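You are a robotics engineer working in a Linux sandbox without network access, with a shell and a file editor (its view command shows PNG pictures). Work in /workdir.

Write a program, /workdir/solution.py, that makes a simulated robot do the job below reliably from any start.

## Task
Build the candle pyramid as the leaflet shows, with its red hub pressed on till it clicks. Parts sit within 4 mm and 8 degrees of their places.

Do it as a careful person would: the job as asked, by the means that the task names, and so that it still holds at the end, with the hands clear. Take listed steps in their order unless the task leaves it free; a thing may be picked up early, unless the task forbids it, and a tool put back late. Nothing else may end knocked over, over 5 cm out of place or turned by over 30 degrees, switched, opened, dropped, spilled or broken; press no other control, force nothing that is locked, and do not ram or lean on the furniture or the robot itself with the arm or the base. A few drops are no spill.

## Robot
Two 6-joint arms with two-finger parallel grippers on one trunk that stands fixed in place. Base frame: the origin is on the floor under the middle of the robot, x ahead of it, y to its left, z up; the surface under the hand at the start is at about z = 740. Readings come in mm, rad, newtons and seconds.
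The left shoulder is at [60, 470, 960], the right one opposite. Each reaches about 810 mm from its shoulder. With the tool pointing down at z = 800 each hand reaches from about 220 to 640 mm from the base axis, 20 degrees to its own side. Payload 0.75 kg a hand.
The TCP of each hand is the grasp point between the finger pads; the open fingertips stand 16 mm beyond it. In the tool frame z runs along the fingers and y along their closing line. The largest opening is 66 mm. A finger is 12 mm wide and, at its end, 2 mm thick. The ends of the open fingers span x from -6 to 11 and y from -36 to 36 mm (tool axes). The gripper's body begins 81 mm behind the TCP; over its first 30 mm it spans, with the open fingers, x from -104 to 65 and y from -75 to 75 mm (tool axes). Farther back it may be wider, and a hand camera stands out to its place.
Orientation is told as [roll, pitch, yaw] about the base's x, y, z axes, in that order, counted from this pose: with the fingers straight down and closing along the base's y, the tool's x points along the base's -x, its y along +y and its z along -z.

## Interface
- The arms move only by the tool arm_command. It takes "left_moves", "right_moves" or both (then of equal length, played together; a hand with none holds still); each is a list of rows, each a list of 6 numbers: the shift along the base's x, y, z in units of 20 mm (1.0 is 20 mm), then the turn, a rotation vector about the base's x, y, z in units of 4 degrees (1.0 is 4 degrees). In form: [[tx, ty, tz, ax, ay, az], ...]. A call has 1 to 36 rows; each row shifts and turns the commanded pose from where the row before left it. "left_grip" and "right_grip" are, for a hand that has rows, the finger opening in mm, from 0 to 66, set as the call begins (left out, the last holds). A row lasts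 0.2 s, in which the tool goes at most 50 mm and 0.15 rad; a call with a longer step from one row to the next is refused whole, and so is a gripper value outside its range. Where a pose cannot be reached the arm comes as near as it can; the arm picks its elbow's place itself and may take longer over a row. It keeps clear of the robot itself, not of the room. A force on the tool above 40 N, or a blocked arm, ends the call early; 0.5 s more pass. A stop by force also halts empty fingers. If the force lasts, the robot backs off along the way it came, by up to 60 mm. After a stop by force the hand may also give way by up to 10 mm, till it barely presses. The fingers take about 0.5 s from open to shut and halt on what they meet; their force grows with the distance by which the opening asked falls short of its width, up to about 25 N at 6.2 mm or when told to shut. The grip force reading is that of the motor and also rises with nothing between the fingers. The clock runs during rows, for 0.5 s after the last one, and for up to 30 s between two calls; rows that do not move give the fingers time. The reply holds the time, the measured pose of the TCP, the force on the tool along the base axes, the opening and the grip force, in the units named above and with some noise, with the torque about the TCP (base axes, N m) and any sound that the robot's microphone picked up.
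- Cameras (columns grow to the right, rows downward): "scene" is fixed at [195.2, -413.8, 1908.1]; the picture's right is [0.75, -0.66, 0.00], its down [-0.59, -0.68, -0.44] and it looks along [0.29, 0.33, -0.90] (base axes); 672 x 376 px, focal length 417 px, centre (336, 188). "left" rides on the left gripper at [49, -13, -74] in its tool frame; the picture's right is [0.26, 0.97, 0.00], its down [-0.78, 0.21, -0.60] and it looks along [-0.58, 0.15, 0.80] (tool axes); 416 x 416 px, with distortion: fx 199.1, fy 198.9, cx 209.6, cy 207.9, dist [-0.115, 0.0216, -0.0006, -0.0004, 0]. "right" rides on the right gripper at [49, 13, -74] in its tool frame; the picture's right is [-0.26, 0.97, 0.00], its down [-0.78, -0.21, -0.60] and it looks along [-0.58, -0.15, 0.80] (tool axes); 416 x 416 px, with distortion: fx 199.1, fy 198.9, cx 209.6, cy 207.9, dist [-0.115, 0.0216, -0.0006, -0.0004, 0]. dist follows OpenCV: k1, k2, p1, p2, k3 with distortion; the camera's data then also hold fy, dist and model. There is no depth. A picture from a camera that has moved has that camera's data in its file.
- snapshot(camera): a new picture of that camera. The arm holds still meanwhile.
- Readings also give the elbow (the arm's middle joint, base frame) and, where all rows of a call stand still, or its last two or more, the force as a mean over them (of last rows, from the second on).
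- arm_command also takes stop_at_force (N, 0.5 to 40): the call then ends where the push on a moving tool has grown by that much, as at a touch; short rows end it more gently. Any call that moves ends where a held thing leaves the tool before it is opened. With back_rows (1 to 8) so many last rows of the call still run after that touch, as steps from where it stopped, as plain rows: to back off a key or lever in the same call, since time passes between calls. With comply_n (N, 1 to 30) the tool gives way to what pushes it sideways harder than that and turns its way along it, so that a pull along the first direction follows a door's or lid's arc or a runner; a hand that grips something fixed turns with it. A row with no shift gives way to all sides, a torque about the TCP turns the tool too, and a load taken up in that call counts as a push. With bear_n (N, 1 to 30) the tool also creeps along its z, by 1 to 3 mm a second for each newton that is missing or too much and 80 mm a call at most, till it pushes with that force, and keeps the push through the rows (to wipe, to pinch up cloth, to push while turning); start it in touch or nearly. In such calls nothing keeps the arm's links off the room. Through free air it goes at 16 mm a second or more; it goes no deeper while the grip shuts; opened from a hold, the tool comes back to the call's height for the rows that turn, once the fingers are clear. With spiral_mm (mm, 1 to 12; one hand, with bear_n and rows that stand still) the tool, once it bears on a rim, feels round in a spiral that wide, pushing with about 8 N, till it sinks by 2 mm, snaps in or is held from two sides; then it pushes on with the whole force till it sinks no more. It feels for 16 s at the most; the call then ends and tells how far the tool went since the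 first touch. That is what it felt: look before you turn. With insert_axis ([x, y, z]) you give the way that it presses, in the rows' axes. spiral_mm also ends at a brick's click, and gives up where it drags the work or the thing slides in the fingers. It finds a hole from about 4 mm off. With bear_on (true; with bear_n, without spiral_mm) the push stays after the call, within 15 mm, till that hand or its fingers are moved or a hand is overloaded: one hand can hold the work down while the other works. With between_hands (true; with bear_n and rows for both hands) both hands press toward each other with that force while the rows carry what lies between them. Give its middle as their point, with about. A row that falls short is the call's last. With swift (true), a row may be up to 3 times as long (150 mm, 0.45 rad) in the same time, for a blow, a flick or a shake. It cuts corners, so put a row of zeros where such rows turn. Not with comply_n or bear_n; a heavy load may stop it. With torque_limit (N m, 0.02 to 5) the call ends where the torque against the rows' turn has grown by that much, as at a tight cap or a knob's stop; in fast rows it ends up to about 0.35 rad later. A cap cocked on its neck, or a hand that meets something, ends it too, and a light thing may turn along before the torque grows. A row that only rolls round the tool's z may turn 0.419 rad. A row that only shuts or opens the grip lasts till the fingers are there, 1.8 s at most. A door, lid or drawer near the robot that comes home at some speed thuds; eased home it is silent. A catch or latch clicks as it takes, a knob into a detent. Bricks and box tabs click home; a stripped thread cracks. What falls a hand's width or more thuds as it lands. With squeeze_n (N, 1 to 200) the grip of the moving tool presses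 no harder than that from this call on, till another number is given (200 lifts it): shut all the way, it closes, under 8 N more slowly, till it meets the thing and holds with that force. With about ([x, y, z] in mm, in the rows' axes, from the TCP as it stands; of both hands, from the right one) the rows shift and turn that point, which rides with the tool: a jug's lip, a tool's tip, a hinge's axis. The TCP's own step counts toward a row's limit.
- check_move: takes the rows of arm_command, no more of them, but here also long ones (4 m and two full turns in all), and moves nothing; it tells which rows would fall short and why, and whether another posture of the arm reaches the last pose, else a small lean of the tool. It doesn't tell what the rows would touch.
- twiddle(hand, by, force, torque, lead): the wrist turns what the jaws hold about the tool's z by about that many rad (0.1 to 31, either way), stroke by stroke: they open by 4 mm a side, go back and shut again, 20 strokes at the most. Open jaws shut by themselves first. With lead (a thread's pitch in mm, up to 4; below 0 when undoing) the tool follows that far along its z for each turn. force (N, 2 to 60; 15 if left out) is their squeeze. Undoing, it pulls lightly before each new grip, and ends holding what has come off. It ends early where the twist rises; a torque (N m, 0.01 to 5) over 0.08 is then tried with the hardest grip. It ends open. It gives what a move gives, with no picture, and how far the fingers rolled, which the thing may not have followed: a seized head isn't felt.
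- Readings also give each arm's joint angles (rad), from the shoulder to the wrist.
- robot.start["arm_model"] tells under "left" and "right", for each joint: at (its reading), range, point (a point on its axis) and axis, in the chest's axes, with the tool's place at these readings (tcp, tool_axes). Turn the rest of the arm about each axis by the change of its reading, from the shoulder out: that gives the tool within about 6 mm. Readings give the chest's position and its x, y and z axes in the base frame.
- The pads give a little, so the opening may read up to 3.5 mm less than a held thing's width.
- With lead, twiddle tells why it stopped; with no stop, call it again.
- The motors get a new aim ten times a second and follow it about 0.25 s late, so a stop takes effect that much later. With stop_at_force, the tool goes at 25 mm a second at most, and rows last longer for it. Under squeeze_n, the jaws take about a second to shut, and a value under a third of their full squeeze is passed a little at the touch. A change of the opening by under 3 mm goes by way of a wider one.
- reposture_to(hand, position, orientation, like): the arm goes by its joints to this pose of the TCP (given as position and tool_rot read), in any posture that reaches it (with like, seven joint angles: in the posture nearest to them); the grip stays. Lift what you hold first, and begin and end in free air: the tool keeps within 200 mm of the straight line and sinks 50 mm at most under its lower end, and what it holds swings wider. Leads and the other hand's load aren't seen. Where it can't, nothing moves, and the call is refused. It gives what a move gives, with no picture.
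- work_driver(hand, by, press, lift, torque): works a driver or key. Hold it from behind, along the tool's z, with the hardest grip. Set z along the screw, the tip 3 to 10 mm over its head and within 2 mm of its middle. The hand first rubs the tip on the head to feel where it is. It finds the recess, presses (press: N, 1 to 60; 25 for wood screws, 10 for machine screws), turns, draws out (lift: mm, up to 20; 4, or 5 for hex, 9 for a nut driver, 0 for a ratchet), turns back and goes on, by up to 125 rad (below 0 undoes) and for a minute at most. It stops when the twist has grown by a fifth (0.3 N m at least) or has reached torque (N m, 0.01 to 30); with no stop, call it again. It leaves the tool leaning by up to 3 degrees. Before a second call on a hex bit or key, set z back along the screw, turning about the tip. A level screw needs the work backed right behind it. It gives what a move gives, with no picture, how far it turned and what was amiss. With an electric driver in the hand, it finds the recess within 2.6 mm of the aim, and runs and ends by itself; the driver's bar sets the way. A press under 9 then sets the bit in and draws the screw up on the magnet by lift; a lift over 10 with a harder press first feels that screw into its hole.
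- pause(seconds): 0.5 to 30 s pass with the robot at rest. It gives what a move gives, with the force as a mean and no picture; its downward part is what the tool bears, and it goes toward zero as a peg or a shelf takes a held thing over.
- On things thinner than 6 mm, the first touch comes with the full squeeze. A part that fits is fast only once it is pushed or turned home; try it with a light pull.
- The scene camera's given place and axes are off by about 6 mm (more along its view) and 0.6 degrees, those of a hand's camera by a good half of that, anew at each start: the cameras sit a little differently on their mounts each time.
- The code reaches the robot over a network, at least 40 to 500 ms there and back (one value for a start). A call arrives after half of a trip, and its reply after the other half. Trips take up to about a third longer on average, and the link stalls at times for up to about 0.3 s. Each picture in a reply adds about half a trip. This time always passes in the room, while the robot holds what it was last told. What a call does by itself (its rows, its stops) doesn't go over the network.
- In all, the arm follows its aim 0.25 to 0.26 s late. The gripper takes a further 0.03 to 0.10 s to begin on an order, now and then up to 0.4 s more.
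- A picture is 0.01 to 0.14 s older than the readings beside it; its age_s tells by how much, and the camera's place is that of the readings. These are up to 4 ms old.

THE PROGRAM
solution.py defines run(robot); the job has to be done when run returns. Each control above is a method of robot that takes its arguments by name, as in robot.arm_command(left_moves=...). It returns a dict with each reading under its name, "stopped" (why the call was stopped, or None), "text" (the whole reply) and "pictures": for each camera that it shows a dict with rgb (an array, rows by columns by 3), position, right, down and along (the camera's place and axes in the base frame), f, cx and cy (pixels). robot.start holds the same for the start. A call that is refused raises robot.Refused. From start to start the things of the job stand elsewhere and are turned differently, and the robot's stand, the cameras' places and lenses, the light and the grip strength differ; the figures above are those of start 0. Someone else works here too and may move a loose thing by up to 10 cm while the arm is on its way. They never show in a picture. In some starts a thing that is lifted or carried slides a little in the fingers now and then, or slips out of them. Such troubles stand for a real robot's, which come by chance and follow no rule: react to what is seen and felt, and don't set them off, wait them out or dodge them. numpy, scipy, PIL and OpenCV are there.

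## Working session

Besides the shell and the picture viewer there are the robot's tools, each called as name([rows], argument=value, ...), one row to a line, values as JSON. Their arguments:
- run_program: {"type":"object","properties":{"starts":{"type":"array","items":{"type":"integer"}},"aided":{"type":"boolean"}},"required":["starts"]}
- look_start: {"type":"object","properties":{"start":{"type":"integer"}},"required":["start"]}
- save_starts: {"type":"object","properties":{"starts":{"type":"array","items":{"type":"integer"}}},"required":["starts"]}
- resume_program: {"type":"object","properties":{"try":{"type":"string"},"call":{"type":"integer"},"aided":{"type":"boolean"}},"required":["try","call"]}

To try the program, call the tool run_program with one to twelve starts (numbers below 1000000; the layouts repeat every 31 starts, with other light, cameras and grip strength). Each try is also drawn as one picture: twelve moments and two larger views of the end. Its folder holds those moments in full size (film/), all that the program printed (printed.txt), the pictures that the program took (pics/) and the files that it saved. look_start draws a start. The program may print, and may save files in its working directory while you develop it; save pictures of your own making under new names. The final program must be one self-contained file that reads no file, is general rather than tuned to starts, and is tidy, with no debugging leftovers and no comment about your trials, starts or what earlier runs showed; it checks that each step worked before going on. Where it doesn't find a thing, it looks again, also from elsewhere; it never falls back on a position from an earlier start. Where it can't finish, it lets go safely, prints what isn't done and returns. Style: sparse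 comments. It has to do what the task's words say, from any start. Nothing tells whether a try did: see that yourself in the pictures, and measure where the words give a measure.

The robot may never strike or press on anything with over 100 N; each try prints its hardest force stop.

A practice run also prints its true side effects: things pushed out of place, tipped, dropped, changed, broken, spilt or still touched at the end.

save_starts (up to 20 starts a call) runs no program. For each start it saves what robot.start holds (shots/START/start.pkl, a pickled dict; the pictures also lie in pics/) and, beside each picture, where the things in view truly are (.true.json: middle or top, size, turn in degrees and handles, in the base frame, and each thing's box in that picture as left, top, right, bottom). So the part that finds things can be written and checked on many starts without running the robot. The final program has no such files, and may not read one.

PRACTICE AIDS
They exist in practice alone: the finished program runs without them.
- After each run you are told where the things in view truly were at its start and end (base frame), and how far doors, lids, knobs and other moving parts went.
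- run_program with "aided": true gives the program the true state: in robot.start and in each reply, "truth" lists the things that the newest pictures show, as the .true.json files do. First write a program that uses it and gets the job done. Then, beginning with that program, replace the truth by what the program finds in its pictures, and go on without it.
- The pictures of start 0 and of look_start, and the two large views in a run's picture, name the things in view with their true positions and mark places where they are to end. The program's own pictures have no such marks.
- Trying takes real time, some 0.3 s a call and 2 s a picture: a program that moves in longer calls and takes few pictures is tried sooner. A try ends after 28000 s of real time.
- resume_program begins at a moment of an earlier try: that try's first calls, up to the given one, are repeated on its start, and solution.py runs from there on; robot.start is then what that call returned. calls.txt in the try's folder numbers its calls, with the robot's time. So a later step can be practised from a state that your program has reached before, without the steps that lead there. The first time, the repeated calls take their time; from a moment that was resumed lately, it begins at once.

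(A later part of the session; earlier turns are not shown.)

```bash
cd /workdir; cat src/d_vision.py src/e_filter.py
```

```text
# ---------------------------------------------------------------- pictures

LEVELS = 40
# Clusters of each material: weight, then mean and spread of colour_features, with the table taken as white.
COLOURS = [
    (TABLE, 0.21, (0.04, -0.08, -0.53), (0.07, 0.07, 0.25)),
    (TABLE, 0.77, (0.00, 0.01, -0.04), (0.06, 0.06, 0.18)),
    (WOOD, 0.26, (1.23, -1.11, -1.19), (0.11, 0.19, 0.33)),
    (WOOD, 0.52, (1.05, -0.85, -0.57), (0.09, 0.12, 0.23)),
    (WOOD, 0.22, (0.73, -0.46, -0.23), (0.18, 0.18, 0.23)),
    (BRASS, 0.23, (1.64, -1.80, -1.86), (0.34, 0.46, 0.18)),
    (BRASS, 0.30, (1.13, -2.61, -1.52), (0.19, 0.42, 0.17)),
    (BRASS, 0.29, (0.81, -2.05, -1.01), (0.12, 0.42, 0.23)),
    (BRASS, 0.18, (0.42, -1.11, -0.23), (0.18, 0.40, 0.30)),
    (CREAM, 0.07, (0.56, -0.99, -0.99), (0.13, 0.22, 0.47)),
    (CREAM, 0.17, (0.38, -0.74, -0.19), (0.07, 0.10, 0.21)),
    (CREAM, 0.22, (0.25, -0.57, 0.09), (0.06, 0.10, 0.14)),
    (CREAM, 0.45, (0.14, -0.37, 0.30), (0.07, 0.11, 0.14)),
    (CREAM, 0.10, (0.02, -0.24, 0.41), (0.10, 0.13, 0.12)),
    (RED, 0.48, (3.42, -0.49, -1.60), (0.28, 0.20, 0.25)),
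    (RED, 0.21, (2.91, -0.80, -1.32), (0.50, 0.40, 0.27)),
    (RED, 0.22, (2.58, -0.20, -0.70), (0.33, 0.10, 0.23)),
    (RED, 0.09, (0.85, -0.19, -0.04), (0.47, 0.29, 0.29)),
    (GREEN, 0.12, (-0.31, -0.39, -2.52), (0.21, 0.25, 0.17)),
    (GREEN, 0.20, (-1.24, -1.39, -1.90), (0.35, 0.27, 0.26)),
    (GREEN, 0.29, (-1.53, -1.30, -1.13), (0.13, 0.11, 0.22)),
    (GREEN, 0.22, (-1.20, -1.01, -0.88), (0.14, 0.13, 0.26)),
    (GREEN, 0.17, (-0.66, -0.54, -0.64), (0.25, 0.21, 0.44)),
    (RACK, 0.75, (0.87, -0.76, -1.18), (0.14, 0.18, 0.37)),
    (RACK, 0.25, (0.54, -0.35, -0.62), (0.15, 0.15, 0.30)),
    (BLACK, 0.55, (0.19, -0.19, -1.99), (0.11, 0.13, 0.32)),
    (BLACK, 0.45, (0.07, -0.01, -1.69), (0.09, 0.11, 0.57)),
    (PALE, 1.00, (0.00, 0.10, 0.45), (0.06, 0.06, 0.15)),
]


def colour_features(balanced):
    r, g, b = np.moveaxis(np.log(balanced + 0.06), -1, 0)
    return np.stack([2 * (r - g), 2 * (b - g), (r + g + b) / 3], -1)


def material_table():
    """How likely each material is for each white-balanced colour."""
    axis = ((np.arange(LEVELS) + 0.5) / LEVELS) ** 2 * 2.8
    x = colour_features(np.stack(np.meshgrid(axis, axis, axis, indexing="ij"), -1).reshape(-1, 3))
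    table = np.zeros((len(x), ANY), np.float32)
    for material, weight, mean, spread in COLOURS:
        table[:, material] += weight * (1 + (((x - mean) / spread) ** 2).sum(1) / 6) ** -4.5 / np.prod(spread)
    table /= table.sum(1, keepdims=True)
    table[:, DARK] = table[:, BLACK]
    return table


class Picture:
    materials = material_table()

    def __init__(self, name, data):
        self.name = name
        self.rgb = np.asarray(data["rgb"])[..., :3].astype(np.float32)
        self.size = np.array(self.rgb.shape[1::-1])
        self.f = vec(data["f"], data.get("fy", data["f"]))
        self.c = vec(data["cx"], data["cy"]) + PIXEL_ORIGIN
        self.dist = np.array(data.get("dist", [0] * 5), float)
        u, _, vt = np.linalg.svd(np.array([data["right"], data["down"], data["along"]], float).T)
        self.told = self.pose = Pose(data["position"], u @ vt)
        self.white = vec(130, 130, 130)

    def pixels(self, flat):
        """From points of the ideal image plane to pixels."""
        k1, k2, p1, p2, k3 = self.dist
        x, y = flat[..., 0], flat[..., 1]
        r2 = x * x + y * y
        gain = 1 + r2 * (k1 + r2 * (k2 + r2 * k3))
        return np.stack([x * gain + 2 * p1 * x * y + p2 * (r2 + 2 * x * x),
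                         y * gain + 2 * p2 * x * y + p1 * (r2 + 2 * y * y)], -1) * self.f + self.c

    def project(self, points):
        local = self.pose.local(points)
        return self.pixels(np.clip(local[..., :2] / np.maximum(local[..., 2:], 1), -3, 3))

    def inside(self, uv, margin=3):
        return ((uv > margin) & (uv < self.size - 1 - margin)).all(-1)

    def rays_flat(self, flat):
        d = np.concatenate([flat, np.ones((len(flat), 1))], 1)
        return d / norm(d, axis=1, keepdims=True) @ self.pose.R.T

    def rays(self, uv):
        uv = np.asarray(uv, float).reshape(-1, 2)
        flat = (uv - self.c) / self.f
        for _ in range(12 if self.dist.any() else 0):
            flat = flat + (uv - self.pixels(flat)) / self.f
        return self.rays_flat(flat)

    def on_plane(self, uv, z):
        d = self.rays(uv)
        return self.pose.p + d * ((z - self.pose.p[2]) / np.minimum(d[:, 2:], -1e-3))

    def sample(self, uv):
        uv = uv.astype(np.float32)
        return cv2.remap(self.rgb, uv[..., 0], uv[..., 1], cv2.INTER_CUBIC, borderMode=cv2.BORDER_REPLICATE)

    def table_colour(self):
        grid = np.stack(np.meshgrid(np.arange(240, 680, 12), np.arange(-580, 580, 12), [TABLE_Z]), -1).reshape(-1, 3)
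        uv = self.project(grid)
        u, v = uv[self.inside(uv)].astype(int).T
        rgb = self.rgb[v, u]
        grey = rgb[(rgb.min(1) > 0.68 * rgb.max(1)) & (rgb[:, 1] > 60) & (rgb[:, 1] < 215)]
        if len(grey) < 150:
            return None
        return np.median(grey / grey[:, 1:2], 0) * np.percentile(grey[:, 1], 65)

    def classify(self, rgb):
        """Index into the table of materials."""
        k = (np.sqrt(np.maximum(rgb, 0) / (2.8 * self.white).astype(np.float32)) * LEVELS).astype(int)
        k = np.minimum(k, LEVELS - 1)
        return (k[..., 0] * LEVELS + k[..., 1]) * LEVELS + k[..., 2]

    def codes(self):
        return self.classify(self.rgb)

    def chance(self, material):
        return Picture.materials[:, material][self.codes]

    def lookup(self, image, points, outside=0.0):
        """Values of an image of this size where the points appear."""
        uv = self.project(points).astype(np.float32).reshape(-1, points.shape[-2], 2)
        return np.concatenate([cv2.remap(image, part, None, cv2.INTER_LINEAR, borderValue=outside)
                               for part in np.split(uv, range(30000, len(uv), 30000))]).reshape(points.shape[:-1])

    def coarse_rays(self):
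        """Rays in the camera's axes, for every third pixel."""
        return self.rays(np.stack(np.meshgrid(*[np.arange(1, n, 3) for n in self.size]), -1)) @ self.pose.R

    def owners(self, scene):
        """For every third pixel, the index of the solid that it shows, or -1."""
        return cast(scene, self.pose.p, self.coarse_rays @ self.pose.R.T)[1].reshape((self.size[1] + 1) // 3, -1)


class Outline:
    """The visible borders between materials on one solid of a scene, as the picture should show them."""

    def __init__(self, pic, scene, index, spacing=3.0):
        shape, pose = scene[index]
        eye = pose.local(pic.pose.p)
        step = [spacing * max(norm(piece.centre - eye), 60) / pic.f[0] for piece in shape.pieces]
        edges = [piece.edges(eye, s) for piece, s in zip(shape.pieces, step)]
        points, tangents = (np.concatenate(part) for part in zip(*edges))
        to_camera = pic.pose.inv() * pose
        local, along = to_camera(points), tangents @ to_camera.R.T
        flat = local[:, :2] / np.maximum(local[:, 2:], 1)
        keep = (local[:, 2] > 15) & pic.inside(pic.pixels(flat), 5)
        points, local, along, flat = points[keep], local[keep], along[keep], flat[keep]
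        along = along[:, :2] - flat * along[:, 2:]
        normals = along[:, ::-1] * (1, -1) / (norm(along, axis=1, keepdims=True) + 1e-12)
        probes = flat + normals * vec(-1.3, -0.25, 0.25, 1.3)[:, None, None] / pic.f[0]
        depth, owner, material = (a.reshape(4, -1) for a in cast(scene, pic.pose.p, pic.rays_flat(probes.reshape(-1, 2))))
        distance = norm(local, axis=1)
        own = (owner[1:3] == index) & (np.abs(depth[1:3] - distance) < 4 + 0.02 * distance)
        flip = own[1] & (~own[0] | (material[1] == DARK))
        normals[flip] *= -1
        material[:, flip], owner[:, flip], depth[:, flip] = material[::-1, flip], owner[::-1, flip], depth[::-1, flip]
        plain = (material[2] == material[3]) & (material[0] != material[2]) & ((material[0] == material[1]) | (owner[0] != index))
        in_front = (depth[2] > distance - 4 - 0.02 * distance) & (material[2] != BLACK) & (material[0] != BLACK)
        keep = own.any(0) & np.where(material[1] == BLACK, (owner[2] < 0) & (owner[3] < 0), (material[1] != material[2]) & plain & in_front)
        self.points, self.flat, self.normals = points[keep], flat[keep], normals[keep]
        self.inner, self.outer = material[1, keep], material[2, keep]
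        self.offsets, self.strength = np.zeros((2, 2, len(self.points)))

    def search(self, pic, reach):
        """Looks along each normal for such a border; keeps the two best places."""
        n = len(self.points)
        if not n:
            return
        reach = int(np.ceil(2 * reach))
        t = np.arange(-reach - 6, reach + 7) / 2
        side = self.normals[:, ::-1] * (1, -1) / pic.f[0]
        line = self.flat[:, None] + self.normals[:, None] * t[:, None] / pic.f[0]
        rgb = (pic.sample(pic.pixels(line + 0.6 * side[:, None])) + pic.sample(pic.pixels(line - 0.6 * side[:, None]))) / 2
        codes = pic.classify(rgb)
        inner = Picture.materials[codes, self.inner[:, None]]
        known = (self.outer != ANY)[:, None]
        outer = np.where(known, Picture.materials[codes, np.minimum(self.outer, ANY - 1)[:, None]], 1 - inner)
        m = 2 * reach + 1
        before = np.maximum(inner[:, 2:2 + m], inner[:, 4:4 + m])
        after = np.maximum(outer[:, 8:8 + m], outer[:, 10:10 + m])
        leaves = 1 - np.minimum(inner[:, 8:8 + m], inner[:, 10:10 + m])
        light = rgb.mean(2) + 8
        darker = np.clip(3 - 3 * np.minimum(light[:, 8:8 + m], light[:, 10:10 + m]) / light[:, 3:3 + m], 0, 1)
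        hole = self.outer == DARK
        self.unlit = (light[:, reach + 2:reach + 11].max(1) < 0.36 * pic.white.mean()) & (self.inner != BLACK)
        after[hole] = leaves[hole] = darker[hole]
        colour = rgb / pic.white.astype(np.float32)
        colour = colour - 0.6 * colour.mean(2, keepdims=True)
        slope = norm(colour[:, 2:] - colour[:, :-2], axis=2)
        low, mid, high = slope[:, 4:4 + m], slope[:, 5:5 + m], slope[:, 6:6 + m]
        score = np.minimum(mid / 0.06, 1) * np.sqrt(before * (0.7 * after + 0.3 * leaves)) * (mid >= low) * (mid > high)
        score = score * (0.75 + 0.25 * mid / (mid.max(1, keepdims=True) + 1e-6))
        rows = np.arange(n)
        for k in range(2):
            best = score.argmax(1)
            a, b, c = low[rows, best], mid[rows, best], high[rows, best]
            self.offsets[k] = t[best + 6] + np.clip(0.25 * (c - a) / np.maximum(2 * b - a - c, 1e-6), -0.3, 0.3)
            self.strength[k] = score[rows, best]
            score[rows, best] = 0
        self.strength[self.strength < 0.25] = 0

    def misfit(self, camera, pose, f, scale):
        """Residuals in pixels, their weights, and their slopes for a twist of the solid about its origin."""
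        arms = self.points @ pose.R.T
        local = camera.local(arms + pose.p)
        z = np.maximum(local[:, 2:], 5)
        flat = local[:, :2] / z
        both = ((flat - self.flat) * self.normals).sum(1) * f - self.offsets
        fit = self.strength / (1 + (both / scale) ** 2) ** 2
        pick = fit[1] > fit[0]
        g = np.concatenate([self.normals, -(self.normals * flat).sum(1, keepdims=True)], 1) * f / z @ camera.R.T
        return np.where(pick, both[1], both[0]), fit.max(0), np.concatenate([g, np.cross(arms, g)], 1)

    def slide(self, pic, reach):
        """Coarse search: the shift in the picture at which the outline best encloses its colours."""
        reach = int(reach)
        pad, side = reach + 8, 2 * reach + 1
        score = np.zeros((side, side), np.float32)
        plain = np.flatnonzero(self.inner != DARK)
        plain = plain[::1 + len(plain) // 120]
        for material in set(self.inner[plain]):
            chance = np.pad(cv2.GaussianBlur(pic.chance(material), (0, 0), 1.2), pad, mode="edge")
            some = plain[self.inner[plain] == material]
            for way in (-1, 1):
                for u, v in pic.pixels(self.flat[some] + way * 2.2 * self.normals[some] / pic.f[0]).round().astype(int) + 8:
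                    score -= way * chance[v:v + side, u:u + side]
        steps = np.arange(-reach, reach + 1)
        score = score / max(len(plain), 1) - 0.12 * (steps ** 2 + steps[:, None] ** 2) / reach ** 2
        shift = steps[list(np.unravel_index(score.argmax(), score.shape)[::-1])]
        uv = pic.pixels(self.flat)
        moved = pic.rays(uv + shift) @ pic.pose.R
        self.offsets = np.tile(((moved[:, :2] / moved[:, 2:] - self.flat) * self.normals).sum(1) * pic.f[0], (2, 1))
        self.strength = np.ones_like(self.offsets)


class Fit:
    """One solid of a scene fitted to a picture; `spread` is the covariance of its pose relative to the camera."""

    def __init__(self, pic, scene, index, spread):
        scene = list(scene)
        shape, start = scene[index]
        self.pose, self.count, self.support = start, 0, 0.0
        outline = Outline(pic, scene, index)
        if len(outline.points) < 8:
            return
        slopes = outline.misfit(pic.pose, start, pic.f[0], 1)[2]
        self.doubt = doubt = np.sqrt(((slopes @ spread) * slopes).sum(1).mean())
        stages = [None, 7, 4, 2] if doubt > 2.5 else [6, 3, 2] if doubt > 1.2 else [3, 2]
        prior, drawn = np.linalg.inv(spread), start
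        for reach in stages:
            if norm(self.pose(shape.corners[::5]) - drawn(shape.corners[::5]), axis=1).max() > 0.8:
                scene[index], drawn = (shape, self.pose), self.pose
                outline = Outline(pic, scene, index)
                if len(outline.points) < 8:
                    return
            if reach:
                outline.search(pic, reach)
            else:
                outline.slide(pic, min(4.5 * doubt, 70))
            for k in range(4 if reach else 2):
                r, w, slopes = outline.misfit(pic.pose, self.pose, pic.f[0], max(0.8, reach / (1.2 + k)) if reach else 200)
                w = w * (4 / max(1, reach - 2) if reach else 0.05)
                # Blur and lighting widen or narrow a whole outline a little; that offset is left free.
                common, total = slopes.T @ w, w.sum() + 30
                self.weight = slopes.T * w @ slopes - np.outer(common, common) / total
                self.pull = common * (w @ r) / total - slopes.T @ (w * r)
                step = np.linalg.solve(self.weight + prior, self.pull - prior @ start.twist_to(self.pose))
                self.pose, self.pull = self.pose.moved(step), self.pull - self.weight @ step
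        borne_out = (w > 0) & (np.abs(r) < 1)
        self.outline, self.count = outline, int((borne_out | ~outline.unlit).sum())
        self.support = borne_out.sum() / max(self.count, 0.6 * len(r))

    @property
    def evidence(self):
        """How much the picture speaks for (above 0) or against the solid being here."""
        return (self.support - 0.62) * np.clip((self.count - 10) / 30, 0, 1)


# ---------------------------------------------------------------- what is known

def variances(mm, degrees):
    return np.diag(np.concatenate([np.broadcast_to(mm, 3), np.broadcast_to(degrees, 3) * DEG]) ** 2)


class Filter:
    """The joint covariance of all nodes."""

    def __init__(self):
        self.nodes, self.cov = [], np.zeros((0, 0))

    def add(self, node, cov):
        n = len(self.cov)
        self.cov = np.pad(self.cov, (0, len(cov)))
        self.cov[n:, n:] = cov
        self.nodes.append(node)
        return slice(n, len(self.cov))

    def relative(self, camera, node):
        return node.slopes() - lever(node.pose.p - camera.pose.p) @ camera.slopes()

    def spread(self, camera, node):
        slopes = self.relative(camera, node)
        return slopes @ self.cov @ slopes.T

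    def update(self, camera, node, fit):
        seen_from, done = camera.pose, np.zeros(len(self.cov))
        ray = fit.pose(node.shape.centre) - seen_from.p
        floor = variances(0.1 + 0.0005 * norm(ray), 0.1)
        floor[:3, :3] += np.outer(ray, ray) * 0.003 ** 2
        to_origin = lever(fit.pose.p - seen_from.p - ray)
        soften = np.linalg.inv(np.eye(6) + fit.weight @ to_origin @ floor @ to_origin.T)
        weight, pull = soften @ fit.weight, soften @ fit.pull
        for _ in range(3):
            back = seen_from * camera.pose.inv()
            slopes = in_axes(back.R) @ self.relative(camera, node)
            gap = (back * node.pose).twist_to(fit.pose) + slopes @ done
            gain = self.cov @ slopes.T @ np.linalg.inv(np.eye(6) + weight @ slopes @ self.cov @ slopes.T)
            change = gain @ (weight @ gap + pull) - done
            done += change
            for other in self.nodes:
                other.correct(change[other.index])
            if np.abs(slopes[3:] @ change).max() < 0.003:
                break
        self.cov -= gain @ weight @ slopes @ self.cov
        self.cov = (self.cov + self.cov.T) / 2


class Node:
    """Something whose pose relative to its parent is estimated."""

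    def __init__(self, known, local, cov, parent=None):
        self.known, self.local, self.parent = known, local, parent
        self.index = known.add(self, cov)

    @property
    def pose(self):
        return self.parent.pose * self.local if self.parent else self.local

    def own_slopes(self):
        return np.eye(6)

    def slopes(self):
        if self.parent:
            R = self.parent.pose.R
            slopes = lever(R @ self.local.p) @ self.parent.slopes()
        else:
            R, slopes = np.eye(3), np.zeros((6, len(self.known.cov)))
        slopes[:, self.index] += in_axes(R) @ self.own_slopes()
        return slopes

    def correct(self, change):
        self.local = self.local.moved(change)

    def loosen(self, cov):
        self.known.cov[self.index, self.index] += cov

    def put(self, parent, local, cov):
        self.parent, self.local = parent, local
        self.known.cov[self.index], self.known.cov[:, self.index] = 0, 0
        self.loosen(cov)


# ---------------------------------------------------------------- the arms

JOINT_LOW = vec(-3.0, -1.75, 0.45, -2.95, 0.25, -2.95)
JOINT_HIGH = vec(3.0, 1.17, 3.0, 2.95, 2.12, 2.95)
UPPER_ARM, FOREARM, HAND = vec(59.55, 0, 300), 300.0, 199.8
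DOWN = np.diag([-1.0, 1, -1])
MOUNTS = {"left": Pose((48.85, -13.1, -73.3), rot(vec(-31.13, -23.98, 72.5) * DEG)),
          "right": Pose((48.2, 12.6, -74.1), rot(vec(-25.68, -33.38, 100.85) * DEG))}


def tool_axes(azimuth, tilt, roll=0.0):
    """The tool leaning from straight down toward an azimuth; with no roll its camera is on the lower side."""
    return rot_z(azimuth) @ rot_y(-np.asarray(tilt)) @ rot_z(roll) @ DOWN


class Arm(Node):
    """The tool's true pose: the read joint angles plus offsets, on a stand of its own, plus a small drift."""
    DRIFT = variances(0.8, 0.15)

    def __init__(self, known, name, reading):
        self.name, self.sign = name, -1 if name == "left" else 1
        self.shoulder = vec(60, -470 * self.sign, 960)
        self.offsets, self.drift = np.zeros(6), np.zeros(6)
        self.q = self.joints_in(reading)
        cov = np.diag(np.concatenate([(vec(1, 1.2, 1.2, 2.5, 2.5, 2.5) * DEG) ** 2, np.diag(self.DRIFT)]))
        super().__init__(known, None, cov, Node(known, Pose(self.shoulder), variances(5, 0.35)))
        self.camera = Node(known, MOUNTS[name], variances(3, 0.35), self)
        self.held = None
        # The command leads each joint by its sag, and by its friction in the direction of travel.
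        self.sag, self.friction = vec(0, -0.004, -0.015, 0, 0, 0), vec(0.005, 0.014, 0.008, 0.002, 0.003, 0.002)
        self.lead_cov = np.tile(np.diag([0.008, 0.002]) ** 2, (3, 1, 1))
        self.aim, self.way = self.q + self.sag, np.zeros(6)
        self.command = Pose(self.read_pose(self.aim).p, DOWN)
        self.read(reading)

    def links(self, q):
        """Joint frames, elbow, wrist and tool, from the shoulder."""
        q = np.moveaxis(q, -1, 0)
        frames = [rot_z(self.sign * q[0])]
        for axis, angle in ((1, q[1]), (1, q[2]), (2, self.sign * q[3]), (1, q[4]), (2, self.sign * q[5])):
            frames.append(frames[-1] @ spin(axis, angle))
        elbow = frames[1] @ UPPER_ARM
        wrist = elbow + frames[2][..., 2] * FOREARM
        return frames, elbow, wrist, Pose(wrist + frames[5][..., 2] * HAND, frames[5])

    def read_pose(self, q):
        return self.links(q)[3].shifted(self.shoulder)

    def inverse(self, pose):
        x, y, z = np.moveaxis(pose.p - pose.R[..., 2] * HAND - self.shoulder, -1, 0)
        r, upper, kink = np.hypot(x, y), norm(UPPER_ARM), np.arctan2(UPPER_ARM[0], UPPER_ARM[2])
        bend = np.arccos(np.clip((r * r + z * z - upper ** 2 - FOREARM ** 2) / (2 * upper * FOREARM), -1, 1))
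        swing = np.arctan2(y, x)
        lean = np.arctan2(r, z) - np.arctan2(FOREARM * np.sin(bend), upper + FOREARM * np.cos(bend)) - kink
        M = (rot_z(swing) @ rot_y(lean + bend + kink)).swapaxes(-1, -2) @ pose.R
        return np.stack([self.sign * swing, lean, bend + kink, self.sign * np.arctan2(M[..., 1, 2], M[..., 0, 2]),
                         np.arccos(np.clip(M[..., 2, 2], -1, 1)), self.sign * np.arctan2(M[..., 2, 1], -M[..., 2, 0])], -1)

    def solve(self, pose):
        """The joint readings at which the tool truly has this pose."""
        return self.inverse((self.parent.pose.inv() * pose).moved(-self.drift).shifted(self.shoulder)) - self.offsets

    def pose_at(self, q):
        return self.parent.pose * self.links(q + self.offsets)[3].moved(self.drift)

    def joints_in(self, reading):
        return np.delete(reading[self.name + "_joint angles"], 2)

    def read(self, reading):
        q = self.joints_in(reading)
        keep = np.exp(-norm(q - self.q) - 0.05 * (q != self.q).any())
        rows, cov = slice(self.index.start + 6, self.index.stop), self.known.cov
        cov[rows] *= keep
        cov[:, rows] *= keep
        cov[rows, rows] += (1.003 - keep ** 2) * self.DRIFT
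        self.q, self.drift = q, self.drift * keep
        self.width, self.force = reading[self.name + "_width"], np.array(reading[self.name + "_wrist_force"])
        self.correct(np.zeros(12))

    def correct(self, change):
        self.offsets, self.drift = self.offsets + change[:6], self.drift + change[6:]
        self.local = self.links(self.q + self.offsets)[3].moved(self.drift)

    def own_slopes(self):
        frames, elbow, wrist, tool = self.links(self.q + self.offsets)
        axes = np.array([R[:, k] * (self.sign if k == 2 else 1) for R, k in zip(frames, (2, 1, 1, 2, 1, 2))])
        pivots = np.array([0 * elbow, 0 * elbow, elbow, wrist, wrist, wrist])
        return np.hstack([np.hstack([np.cross(axes, tool.p - pivots), axes]).T, np.eye(6)])

    @property
    def shape(self):
        return fingers(self.width)

    def solids(self, viewer):
        """What this arm, its fingers aside, hides from a camera."""
        frames, elbow, _, _ = self.links(self.q + self.offsets)
        solids = [(hand_body(self.width), self.pose)]
        if viewer != self.name:
            solids += [(CAMERA_BODY, self.pose), (UPPER_LINK, self.parent.pose * Pose(R=frames[1])),
                       (LOWER_LINK, self.parent.pose * Pose(elbow, frames[2]))]
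        return solids

    def balls(self, q, width, load=None):
        """Centres and radii of balls that cover the arm, the hand and its load (shape, pose in the tool)."""
        _, elbow, wrist, tool = self.links(q + self.offsets)
        hand = hand_balls(width)
        if load:
            skin = load[1](load[0].skin)
            hand = np.vstack([hand, np.hstack([skin, np.ones((len(skin), 1))])])
        upper, fore = np.linspace(0.7, 1, 3)[:, None], np.linspace(0.15, 1, 7)[:, None]
        centres = np.concatenate([elbow[:, None] * upper, elbow[:, None] + (wrist - elbow)[:, None] * fore, tool(hand[:, :3])], 1)
        return self.parent.pose(centres), np.concatenate([[55] * 3, [44] * 7, hand[:, 3]])

    def settled(self):
        """Joint angles that give the tool's read place at its commanded wrist angles.

        The robot solves a command's position exactly but its orientation only roughly, so the readings of single
        joints say little about their lag.
        """
        q = self.aim - self.sag - self.way * self.friction
        for _ in range(2):
            q[:3] += np.linalg.solve(self.own_slopes()[:3, :3], self.read_pose(self.q).p - self.read_pose(q).p)
        return q

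    def rows(self, path):
        """Command rows that take the joints along a path of readings."""
        rows, at = [], self.settled()
        for q in path:
            way = np.sign(q - at) * (np.abs(q - at) > 0.0008)
            at = np.where(way != 0, q, at)
            self.aim = np.where(way != 0, q + self.sag + way * self.friction, self.aim)
            self.way = np.where(way != 0, way, self.way)
            twist = self.command.twist_to(self.read_pose(self.aim))
            count = int(max(norm(twist[:3]) / 48, norm(twist[3:]) / 0.145)) + 1
            rows += [twist / count / np.repeat([20, 4 * DEG], 3)] * count
            self.command = self.command.moved(twist)
        return rows

    def learn_lead(self, before):
        """After a free move: corrects the large joints' sag and friction by where they came to rest."""
        now = self.settled()
        travel = norm((now - before)[1:5])
        for j, cov in enumerate(self.lead_cov):
            cov += np.diag([0.0008 ** 2 + (0.012 * travel) ** 2, 0.0002 ** 2 + (0.002 * travel) ** 2])
            beyond = self.aim[j] - now[j] - self.sag[j]
            moved = (now[j] - before[j]) * self.way[j] > 0.003
            if moved or abs(beyond) > self.friction[j]:
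                slope = vec(1, self.way[j] if moved else np.sign(beyond))
                gain = cov @ slope / (slope @ cov @ slope + 0.0015 ** 2)
                change = gain * (beyond - slope[1] * self.friction[j])
                self.sag[j], self.friction[j] = self.sag[j] + change[0], np.clip(self.friction[j] + change[1], 0.001, 0.025)
                cov -= np.outer(gain, slope @ cov)
```

```bash
cd /workdir; cat src/f_detect.py src/g_world.py
```

```text
# ---------------------------------------------------------------- finding things

TABLE_AREA = vec(170, -780), vec(830, 660)


class Rest:
    """One way in which a kind of thing rests on the table, with a template to look for it."""

    def __init__(self, kind, shape, material, key, turn=None, lift=0.0, period=360, play=(0.3, 0.3), rare=False):
        self.kind, self.shape, self.material, self.period, self.rare = kind, shape, material, period * DEG, rare
        R = np.eye(3) if turn is None else turn
        key = R @ vec(*key)
        self.pose = Pose((-key[0], -key[1], lift - (shape.corners @ R[2]).min()), R)
        self.cov = variances((7, 7, play[0]), (play[1], play[1], 10))
        self.height = TABLE_Z + self.pose.p[2] + key[2]
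        self.top = TABLE_Z + self.pose(shape.corners)[:, 2].max()

    @functools.cache
    def template(self, slant):
        """Outline points, outward normals and materials, as seen from +x at this angle from above."""
        R = tool_axes(np.pi, slant)
        centre = self.pose(self.shape.centre)
        view = Picture("", dict(rgb=np.zeros((600, 600, 3)), f=1000, cx=300, cy=300, position=centre - 1000 * R[:, 2],
                                right=R[:, 0], down=R[:, 1], along=R[:, 2]))
        outline = Outline(view, [(self.shape, self.pose)], 0)
        rim = np.flatnonzero(outline.outer == ANY)
        rim = rim[np.linspace(0, len(rim) - 1, 32).astype(int)]
        return self.pose(outline.points[rim]), outline.normals[rim] @ R[:, :2].T, outline.inner[rim]

    def match(self, pic, maps, spots, yaws, slant):
        """The best of these placings as rows (x, y, yaw, score)."""
        points, normals, materials = self.template(slant)
        probe = np.clip(self.shape.radius / 18, 4, 9)
        for stride, keep in ((4, 2500), (1, 400)):
            poses, score = Pose(spots, rot_z(yaws)), 0
            for m in set(materials[::stride]):
                some = np.flatnonzero(materials[::stride] == m) * stride
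                inner, outer = (pic.lookup(maps(m), poses(points[some] + way * probe * normals[some]), 0.3) for way in (-1, 1))
                score = score + (inner - outer).sum(1) * stride / len(points)
            best = np.argsort(-score)[:keep]
            spots, yaws, score = spots[best], yaws[best], score[best]
        return np.column_stack([spots[:, :2], yaws, score])

    def candidates(self, pic, maps, count):
        """The likeliest poses, given a map of each material."""
        v, u = np.nonzero(maps(self.material) > 0.5)
        spots = pic.on_plane(np.stack([u, v], 1), self.height)
        spots = spots[((spots[:, :2] > TABLE_AREA[0]) & (spots[:, :2] < TABLE_AREA[1])).all(1)]
        spots = spots[norm(spots - pic.pose.p, axis=1) < pic.f[0] * (2 + self.shape.radius / 80 + 2 * (pic.name == "scene"))]
        grain = 3.5 + self.shape.radius / 40
        spots = spots[np.unique((spots[:, 0] // grain) * 1000 + spots[:, 1] // grain, return_index=True)[1]] * (1, 1, 0) + EZ * TABLE_Z
        if not len(spots):
            return []
        if self.period:
            yaws = np.arange(-self.period / 2, self.period / 2, min(12 * DEG, 9 / self.shape.radius))
            rows = self.match(pic, maps, np.repeat(spots, len(yaws), 0), np.tile(yaws, len(spots)), 0.0)
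        else:
            x, y, z = (pic.pose.p - spots).T
            slants = np.minimum(np.arctan2(np.hypot(x, y), z - self.shape.centre[2]) // 0.3, 3) * 0.3 + 0.15
            rows = np.vstack([self.match(pic, maps, spots[slants == s], np.arctan2(y, x)[slants == s], s) for s in set(slants)])
        found = []
        while len(found) < count and rows[:, 3].max() > 0.28:
            x, y, yaw, score = rows[rows[:, 3].argmax()]
            found.append((score, self, Pose((x, y, TABLE_Z), rot_z(yaw)) * self.pose))
            alike = np.abs(wrap(rows[:, 2] - yaw, self.period or 1e-9)) < 0.7
            rows[alike & (norm(rows[:, :2] - (x, y), axis=1) < min(0.4 * self.shape.radius + 6, 25)), 3] = 0
        return found

    def phased(self, pic, pose):
        """Turns a round part about its axis until its holes and cups lie where the picture lacks its own colour."""
        if self.kind not in ("base", "turntable", "hub"):
            return pose
        marks = [piece.centre + 0.6 * (piece.corners() - piece.centre) for piece in self.shape.pieces if norm(piece.centre[:2]) > 10]
        turned = pose * Pose(R=rot_z(np.arange(0, 120, 3) * DEG))
        own = pic.chance(self.material) * np.minimum(pic.rgb.mean(2) / pic.white.mean(), 1).astype(np.float32)
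        return turned[pic.lookup(own, turned(np.concatenate(marks)), 0.5).sum(1).argmin()]


RESTS = [
    Rest("base", BASE, WOOD, (0, 45, 20), period=0),
    Rest("leaflet", LEAFLET, PALE, (10, 0, 18), period=30, play=(1, 0.5)),
    Rest("yoke", YOKE, GREEN, (0, 10, 10), period=120),
    Rest("hub", HUB, RED, (0, 0, 26), period=0),
    Rest("turntable", TURNTABLE, CREAM, (15, 0, 37), period=0, play=(0.5, 1)),
    Rest("turntable", TURNTABLE, CREAM, (0, 20, 37), rot_y(25 * DEG), play=(3, 5)),
    *[Rest("rack", shape, RACK, (0, 12, shape.corners[:, 2].max()), play=(1, 0.3)) for shape in RACKS],
    Rest("pillar", PILLAR, CREAM, (0, 0, 115), lift=14, period=0, play=(0.7, 1)),
    Rest("tree", TREE, GREEN, (0, 0, 30), lift=1, period=0, play=(2, 0.7)),
    Rest("tree", TREE, GREEN, (0, 0, 30), rot_y(103 * DEG), play=(1.5, 4)),
    Rest("candle", CANDLE, RED, (0, 0, 45), lift=4, period=0, play=(1.5, 1)),
    Rest("vane", VANE, CREAM, (80, 0, 4), rot_y(9 * DEG) @ rot_x(-35 * DEG), play=(1, 2)),
    Rest("vane", VANE, CREAM, (80, 0, 4), rot_y(2 * DEG), lift=7, play=(1, 2)),
]
COUNTS = dict(base=1, leaflet=1, yoke=1, hub=1, turntable=1, rack=3, pillar=3, tree=3, candle=3, vane=6)
LANDMARKS = ("base", "leaflet", "yoke", "hub", "turntable", "rack")


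def detect(pic, scene, owners, rests, count, camera_cov):
    """Up to `count` fits of a kind of thing that the scene does not hold yet; `owners` is the scene's image."""
    @functools.cache
    def explained(material):
        alike = {BLACK, PALE, material, {WOOD: RACK, RACK: WOOD}.get(material)}
        return np.array([bool(shape.materials & alike) for shape, _ in scene] + [False])[owners]

    @functools.cache
    def maps(material):
        known = cv2.resize(explained(material).astype(np.float32), tuple(pic.size.tolist())) > 0.2
        return cv2.GaussianBlur(np.where(known, np.float32(0.3), pic.chance(material)), (0, 0), 0.7)

    tried = sorted((c for rest in rests for c in rest.candidates(pic, maps, count + 1)), key=lambda c: -c[0])
    fits = []
    for score, rest, pose in tried[:2 * count + 2]:
        if score > 0.6 * tried[0][0]:
            arm = lever(pose.p - pic.pose.p)
            spread = rest.cov + arm @ camera_cov @ arm.T * np.diag(vec(0, 0, 1, 1, 1, 0))
            fit = Fit(pic, scene + [(rest.shape, rest.phased(pic, pose))], len(scene), spread)
            fit.rest, fit.start, fit.score = rest, pose, score
            fits.append(fit)
    found, taken = [], np.zeros(owners.shape, bool)
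    for fit in sorted(fits, key=lambda fit: -fit.support - 0.3 * fit.score):
        if fit.evidence > 0.02 and len(found) < count:
            mask = pic.owners([(fit.rest.shape, fit.pose)]) == 0
            around = (cv2.dilate(mask.astype(np.uint8), np.ones((5, 5))) > mask) & (owners < 0)
            on_table = fit.rest.kind != "rack" or pic.chance(TABLE)[1::3, 1::3][around].sum() > 0.55 * around.sum()
            if on_table and (mask & ~taken & ~explained(fit.rest.material)).sum() > 0.6 * mask.sum():
                taken |= mask
                found.append(fit)
    return found


# ---------------------------------------------------------------- seeing

class Body(Node):
    """A thing on the table, in a hand or on the pyramid.  Once lost it stays an obstacle until it is found again."""

    def __init__(self, known, kind):
        super().__init__(known, Pose(), variances(1, 1))
        self.kind, self.shape, self.seat = kind, None, None
        self.trust = -0.1

    @property
    def lost(self):
        return self.trust < 0

    @property
    def sure(self):
        return self.trust > 0.4


class Eyes:
    """Keeps the filter in step with the robot's readings and pictures."""

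    def __init__(self, robot):
        self.robot, self.known = robot, Filter()
        self.arms = {name: Arm(self.known, name, robot.start) for name in HANDS}
        told = Picture("scene", robot.start["pictures"]["scene"]).told
        turn = in_axes(told.R)
        self.cameras = {name: arm.camera for name, arm in self.arms.items()}
        self.cameras["scene"] = Node(self.known, told, turn @ variances((6, 6, 12), 0.6) @ turn.T)
        self.whites = {name: [] for name in self.cameras}
        self.bodies = [Body(self.known, kind) for kind, count in COUNTS.items() for _ in range(count)]
        self.thorough = False

    def of_kind(self, *kinds):
        return [body for body in self.bodies if body.kind in kinds]

    def scene(self, viewer, first=None, without=()):
        """The solids that a camera may see, led by one node's."""
        nodes = [body for body in self.bodies if not body.lost and body not in without] + list(self.arms.values())
        nodes = [first] * bool(first) + [node for node in nodes if node is not first]
        return ([(node.shape, node.pose) for node in nodes] + [(STAND, Pose())]
                + [solid for arm in self.arms.values() for solid in arm.solids(viewer)])

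    def develop(self, name, data):
        pic = Picture(name, data)
        pic.pose = self.cameras[name].pose
        white = pic.table_colour()
        if white is not None:
            self.whites[name].append(white)
        if self.whites[name]:
            pic.white = np.median(self.whites[name], 0)
        pic.fits = {}
        return pic

    def measure(self, pic, node, slack=variances(0.7, 0.7)):
        """Fits a body or a hand's fingers to the picture and, if the outline is borne out, learns from it."""
        camera = self.cameras[pic.name]
        spread = self.known.spread(camera, node)
        fit = pic.fits[node] = Fit(pic, self.scene(pic.name, node), 0, spread + slack)
        fit.good = fit.support > (0.42 if node.parent and isinstance(node, Body) else 0.52)
        if fit.good:
            gap = node.pose.twist_to(fit.pose)
            fit.surprise = gap @ np.linalg.solve(np.eye(6) + fit.weight @ (spread + variances(0.3, 0.2)), fit.weight @ gap)
            if fit.surprise > 25 and isinstance(node, Body):
                node.loosen(variances(3, 3))
            self.known.update(camera, node, fit)
            pic.pose = camera.pose
        return fit

    def study(self, pic, bodies=None):
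        """Measures the bodies in view, the large ones first, and notes those that are not where they were."""
        if pic.name in self.arms and len(self.whites[pic.name]) < 6:
            self.measure(pic, self.arms[pic.name], variances(0.2, 0.05))
        ranked = []
        for body in self.bodies if bodies is None else bodies:
            if body.shape:
                local = pic.pose.local(body.pose(body.shape.centre))
                size = pic.f[0] * body.shape.radius / norm(local)
                if local[2] + body.shape.radius > 0.5 * norm(local) and size > 14:
                    ranked.append((body.lost, body.kind in ("leaflet", "rack"), -size, len(ranked), body))
        for *_, body in sorted(ranked):
            if COUNTS[body.kind] > 1 and np.trace(self.known.spread(self.cameras[pic.name], body)[:2, :2]) > 16 ** 2:
                continue
            fit = self.measure(pic, body)
            if not body.parent and (pic.name in self.arms or not 0.25 < fit.support < 0.62):
                body.trust = np.clip(body.trust + fit.evidence, -0.1, 0.8)

    def discover(self, pic, kinds=COUNTS):
        """Looks all over a picture for bodies that are lost, or that fit better than those not yet sure."""
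        camera, drawn = self.cameras[pic.name], None
        for kind in kinds:
            unsure = [body for body in self.of_kind(kind) if not body.sure]
            if not unsure:
                continue
            poor = [body for body in unsure if body in pic.fits and pic.fits[body].count > 20 and pic.fits[body].support < 0.75]
            rests = [rest for rest in RESTS if rest.kind == kind and (self.thorough or not rest.rare)]
            slopes, seen_from = camera.slopes(), pic.pose
            scene = self.scene(pic.name, without=poor)
            if drawn != poor:
                owners, drawn = pic.owners(scene), poor
            for fit in detect(pic, scene, owners, rests, len(unsure), slopes @ self.known.cov @ slopes.T):
                pose = camera.pose * seen_from.inv() * fit.pose
                gaps = {body: norm(body.pose(body.shape.centre) - pose(fit.rest.shape.centre)) if body.shape else 150 for body in unsure}
                body = min(unsure, key=lambda body: body.trust + gaps[body] / 1e4 - 2 * (gaps[body] < 25))
                if fit.evidence > body.trust or body in poor and fit.support > pic.fits[body].support + 0.1:
                    unsure.remove(body)
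                    drawn = None
                    level_pose = Pose((*pose.p[:2], fit.start.p[2]), turn_onto(pose.R @ fit.start.R[2], EZ) @ pose.R)
                    body.put(None, level_pose, fit.rest.cov + variances((60, 60, 0), (0, 0, 20)))
                    body.shape, body.trust = fit.rest.shape, fit.evidence
                    fit.pose, fit.good = pose, True
                    self.known.update(camera, body, fit)
                    pic.pose, pic.fits[body] = camera.pose, fit
```

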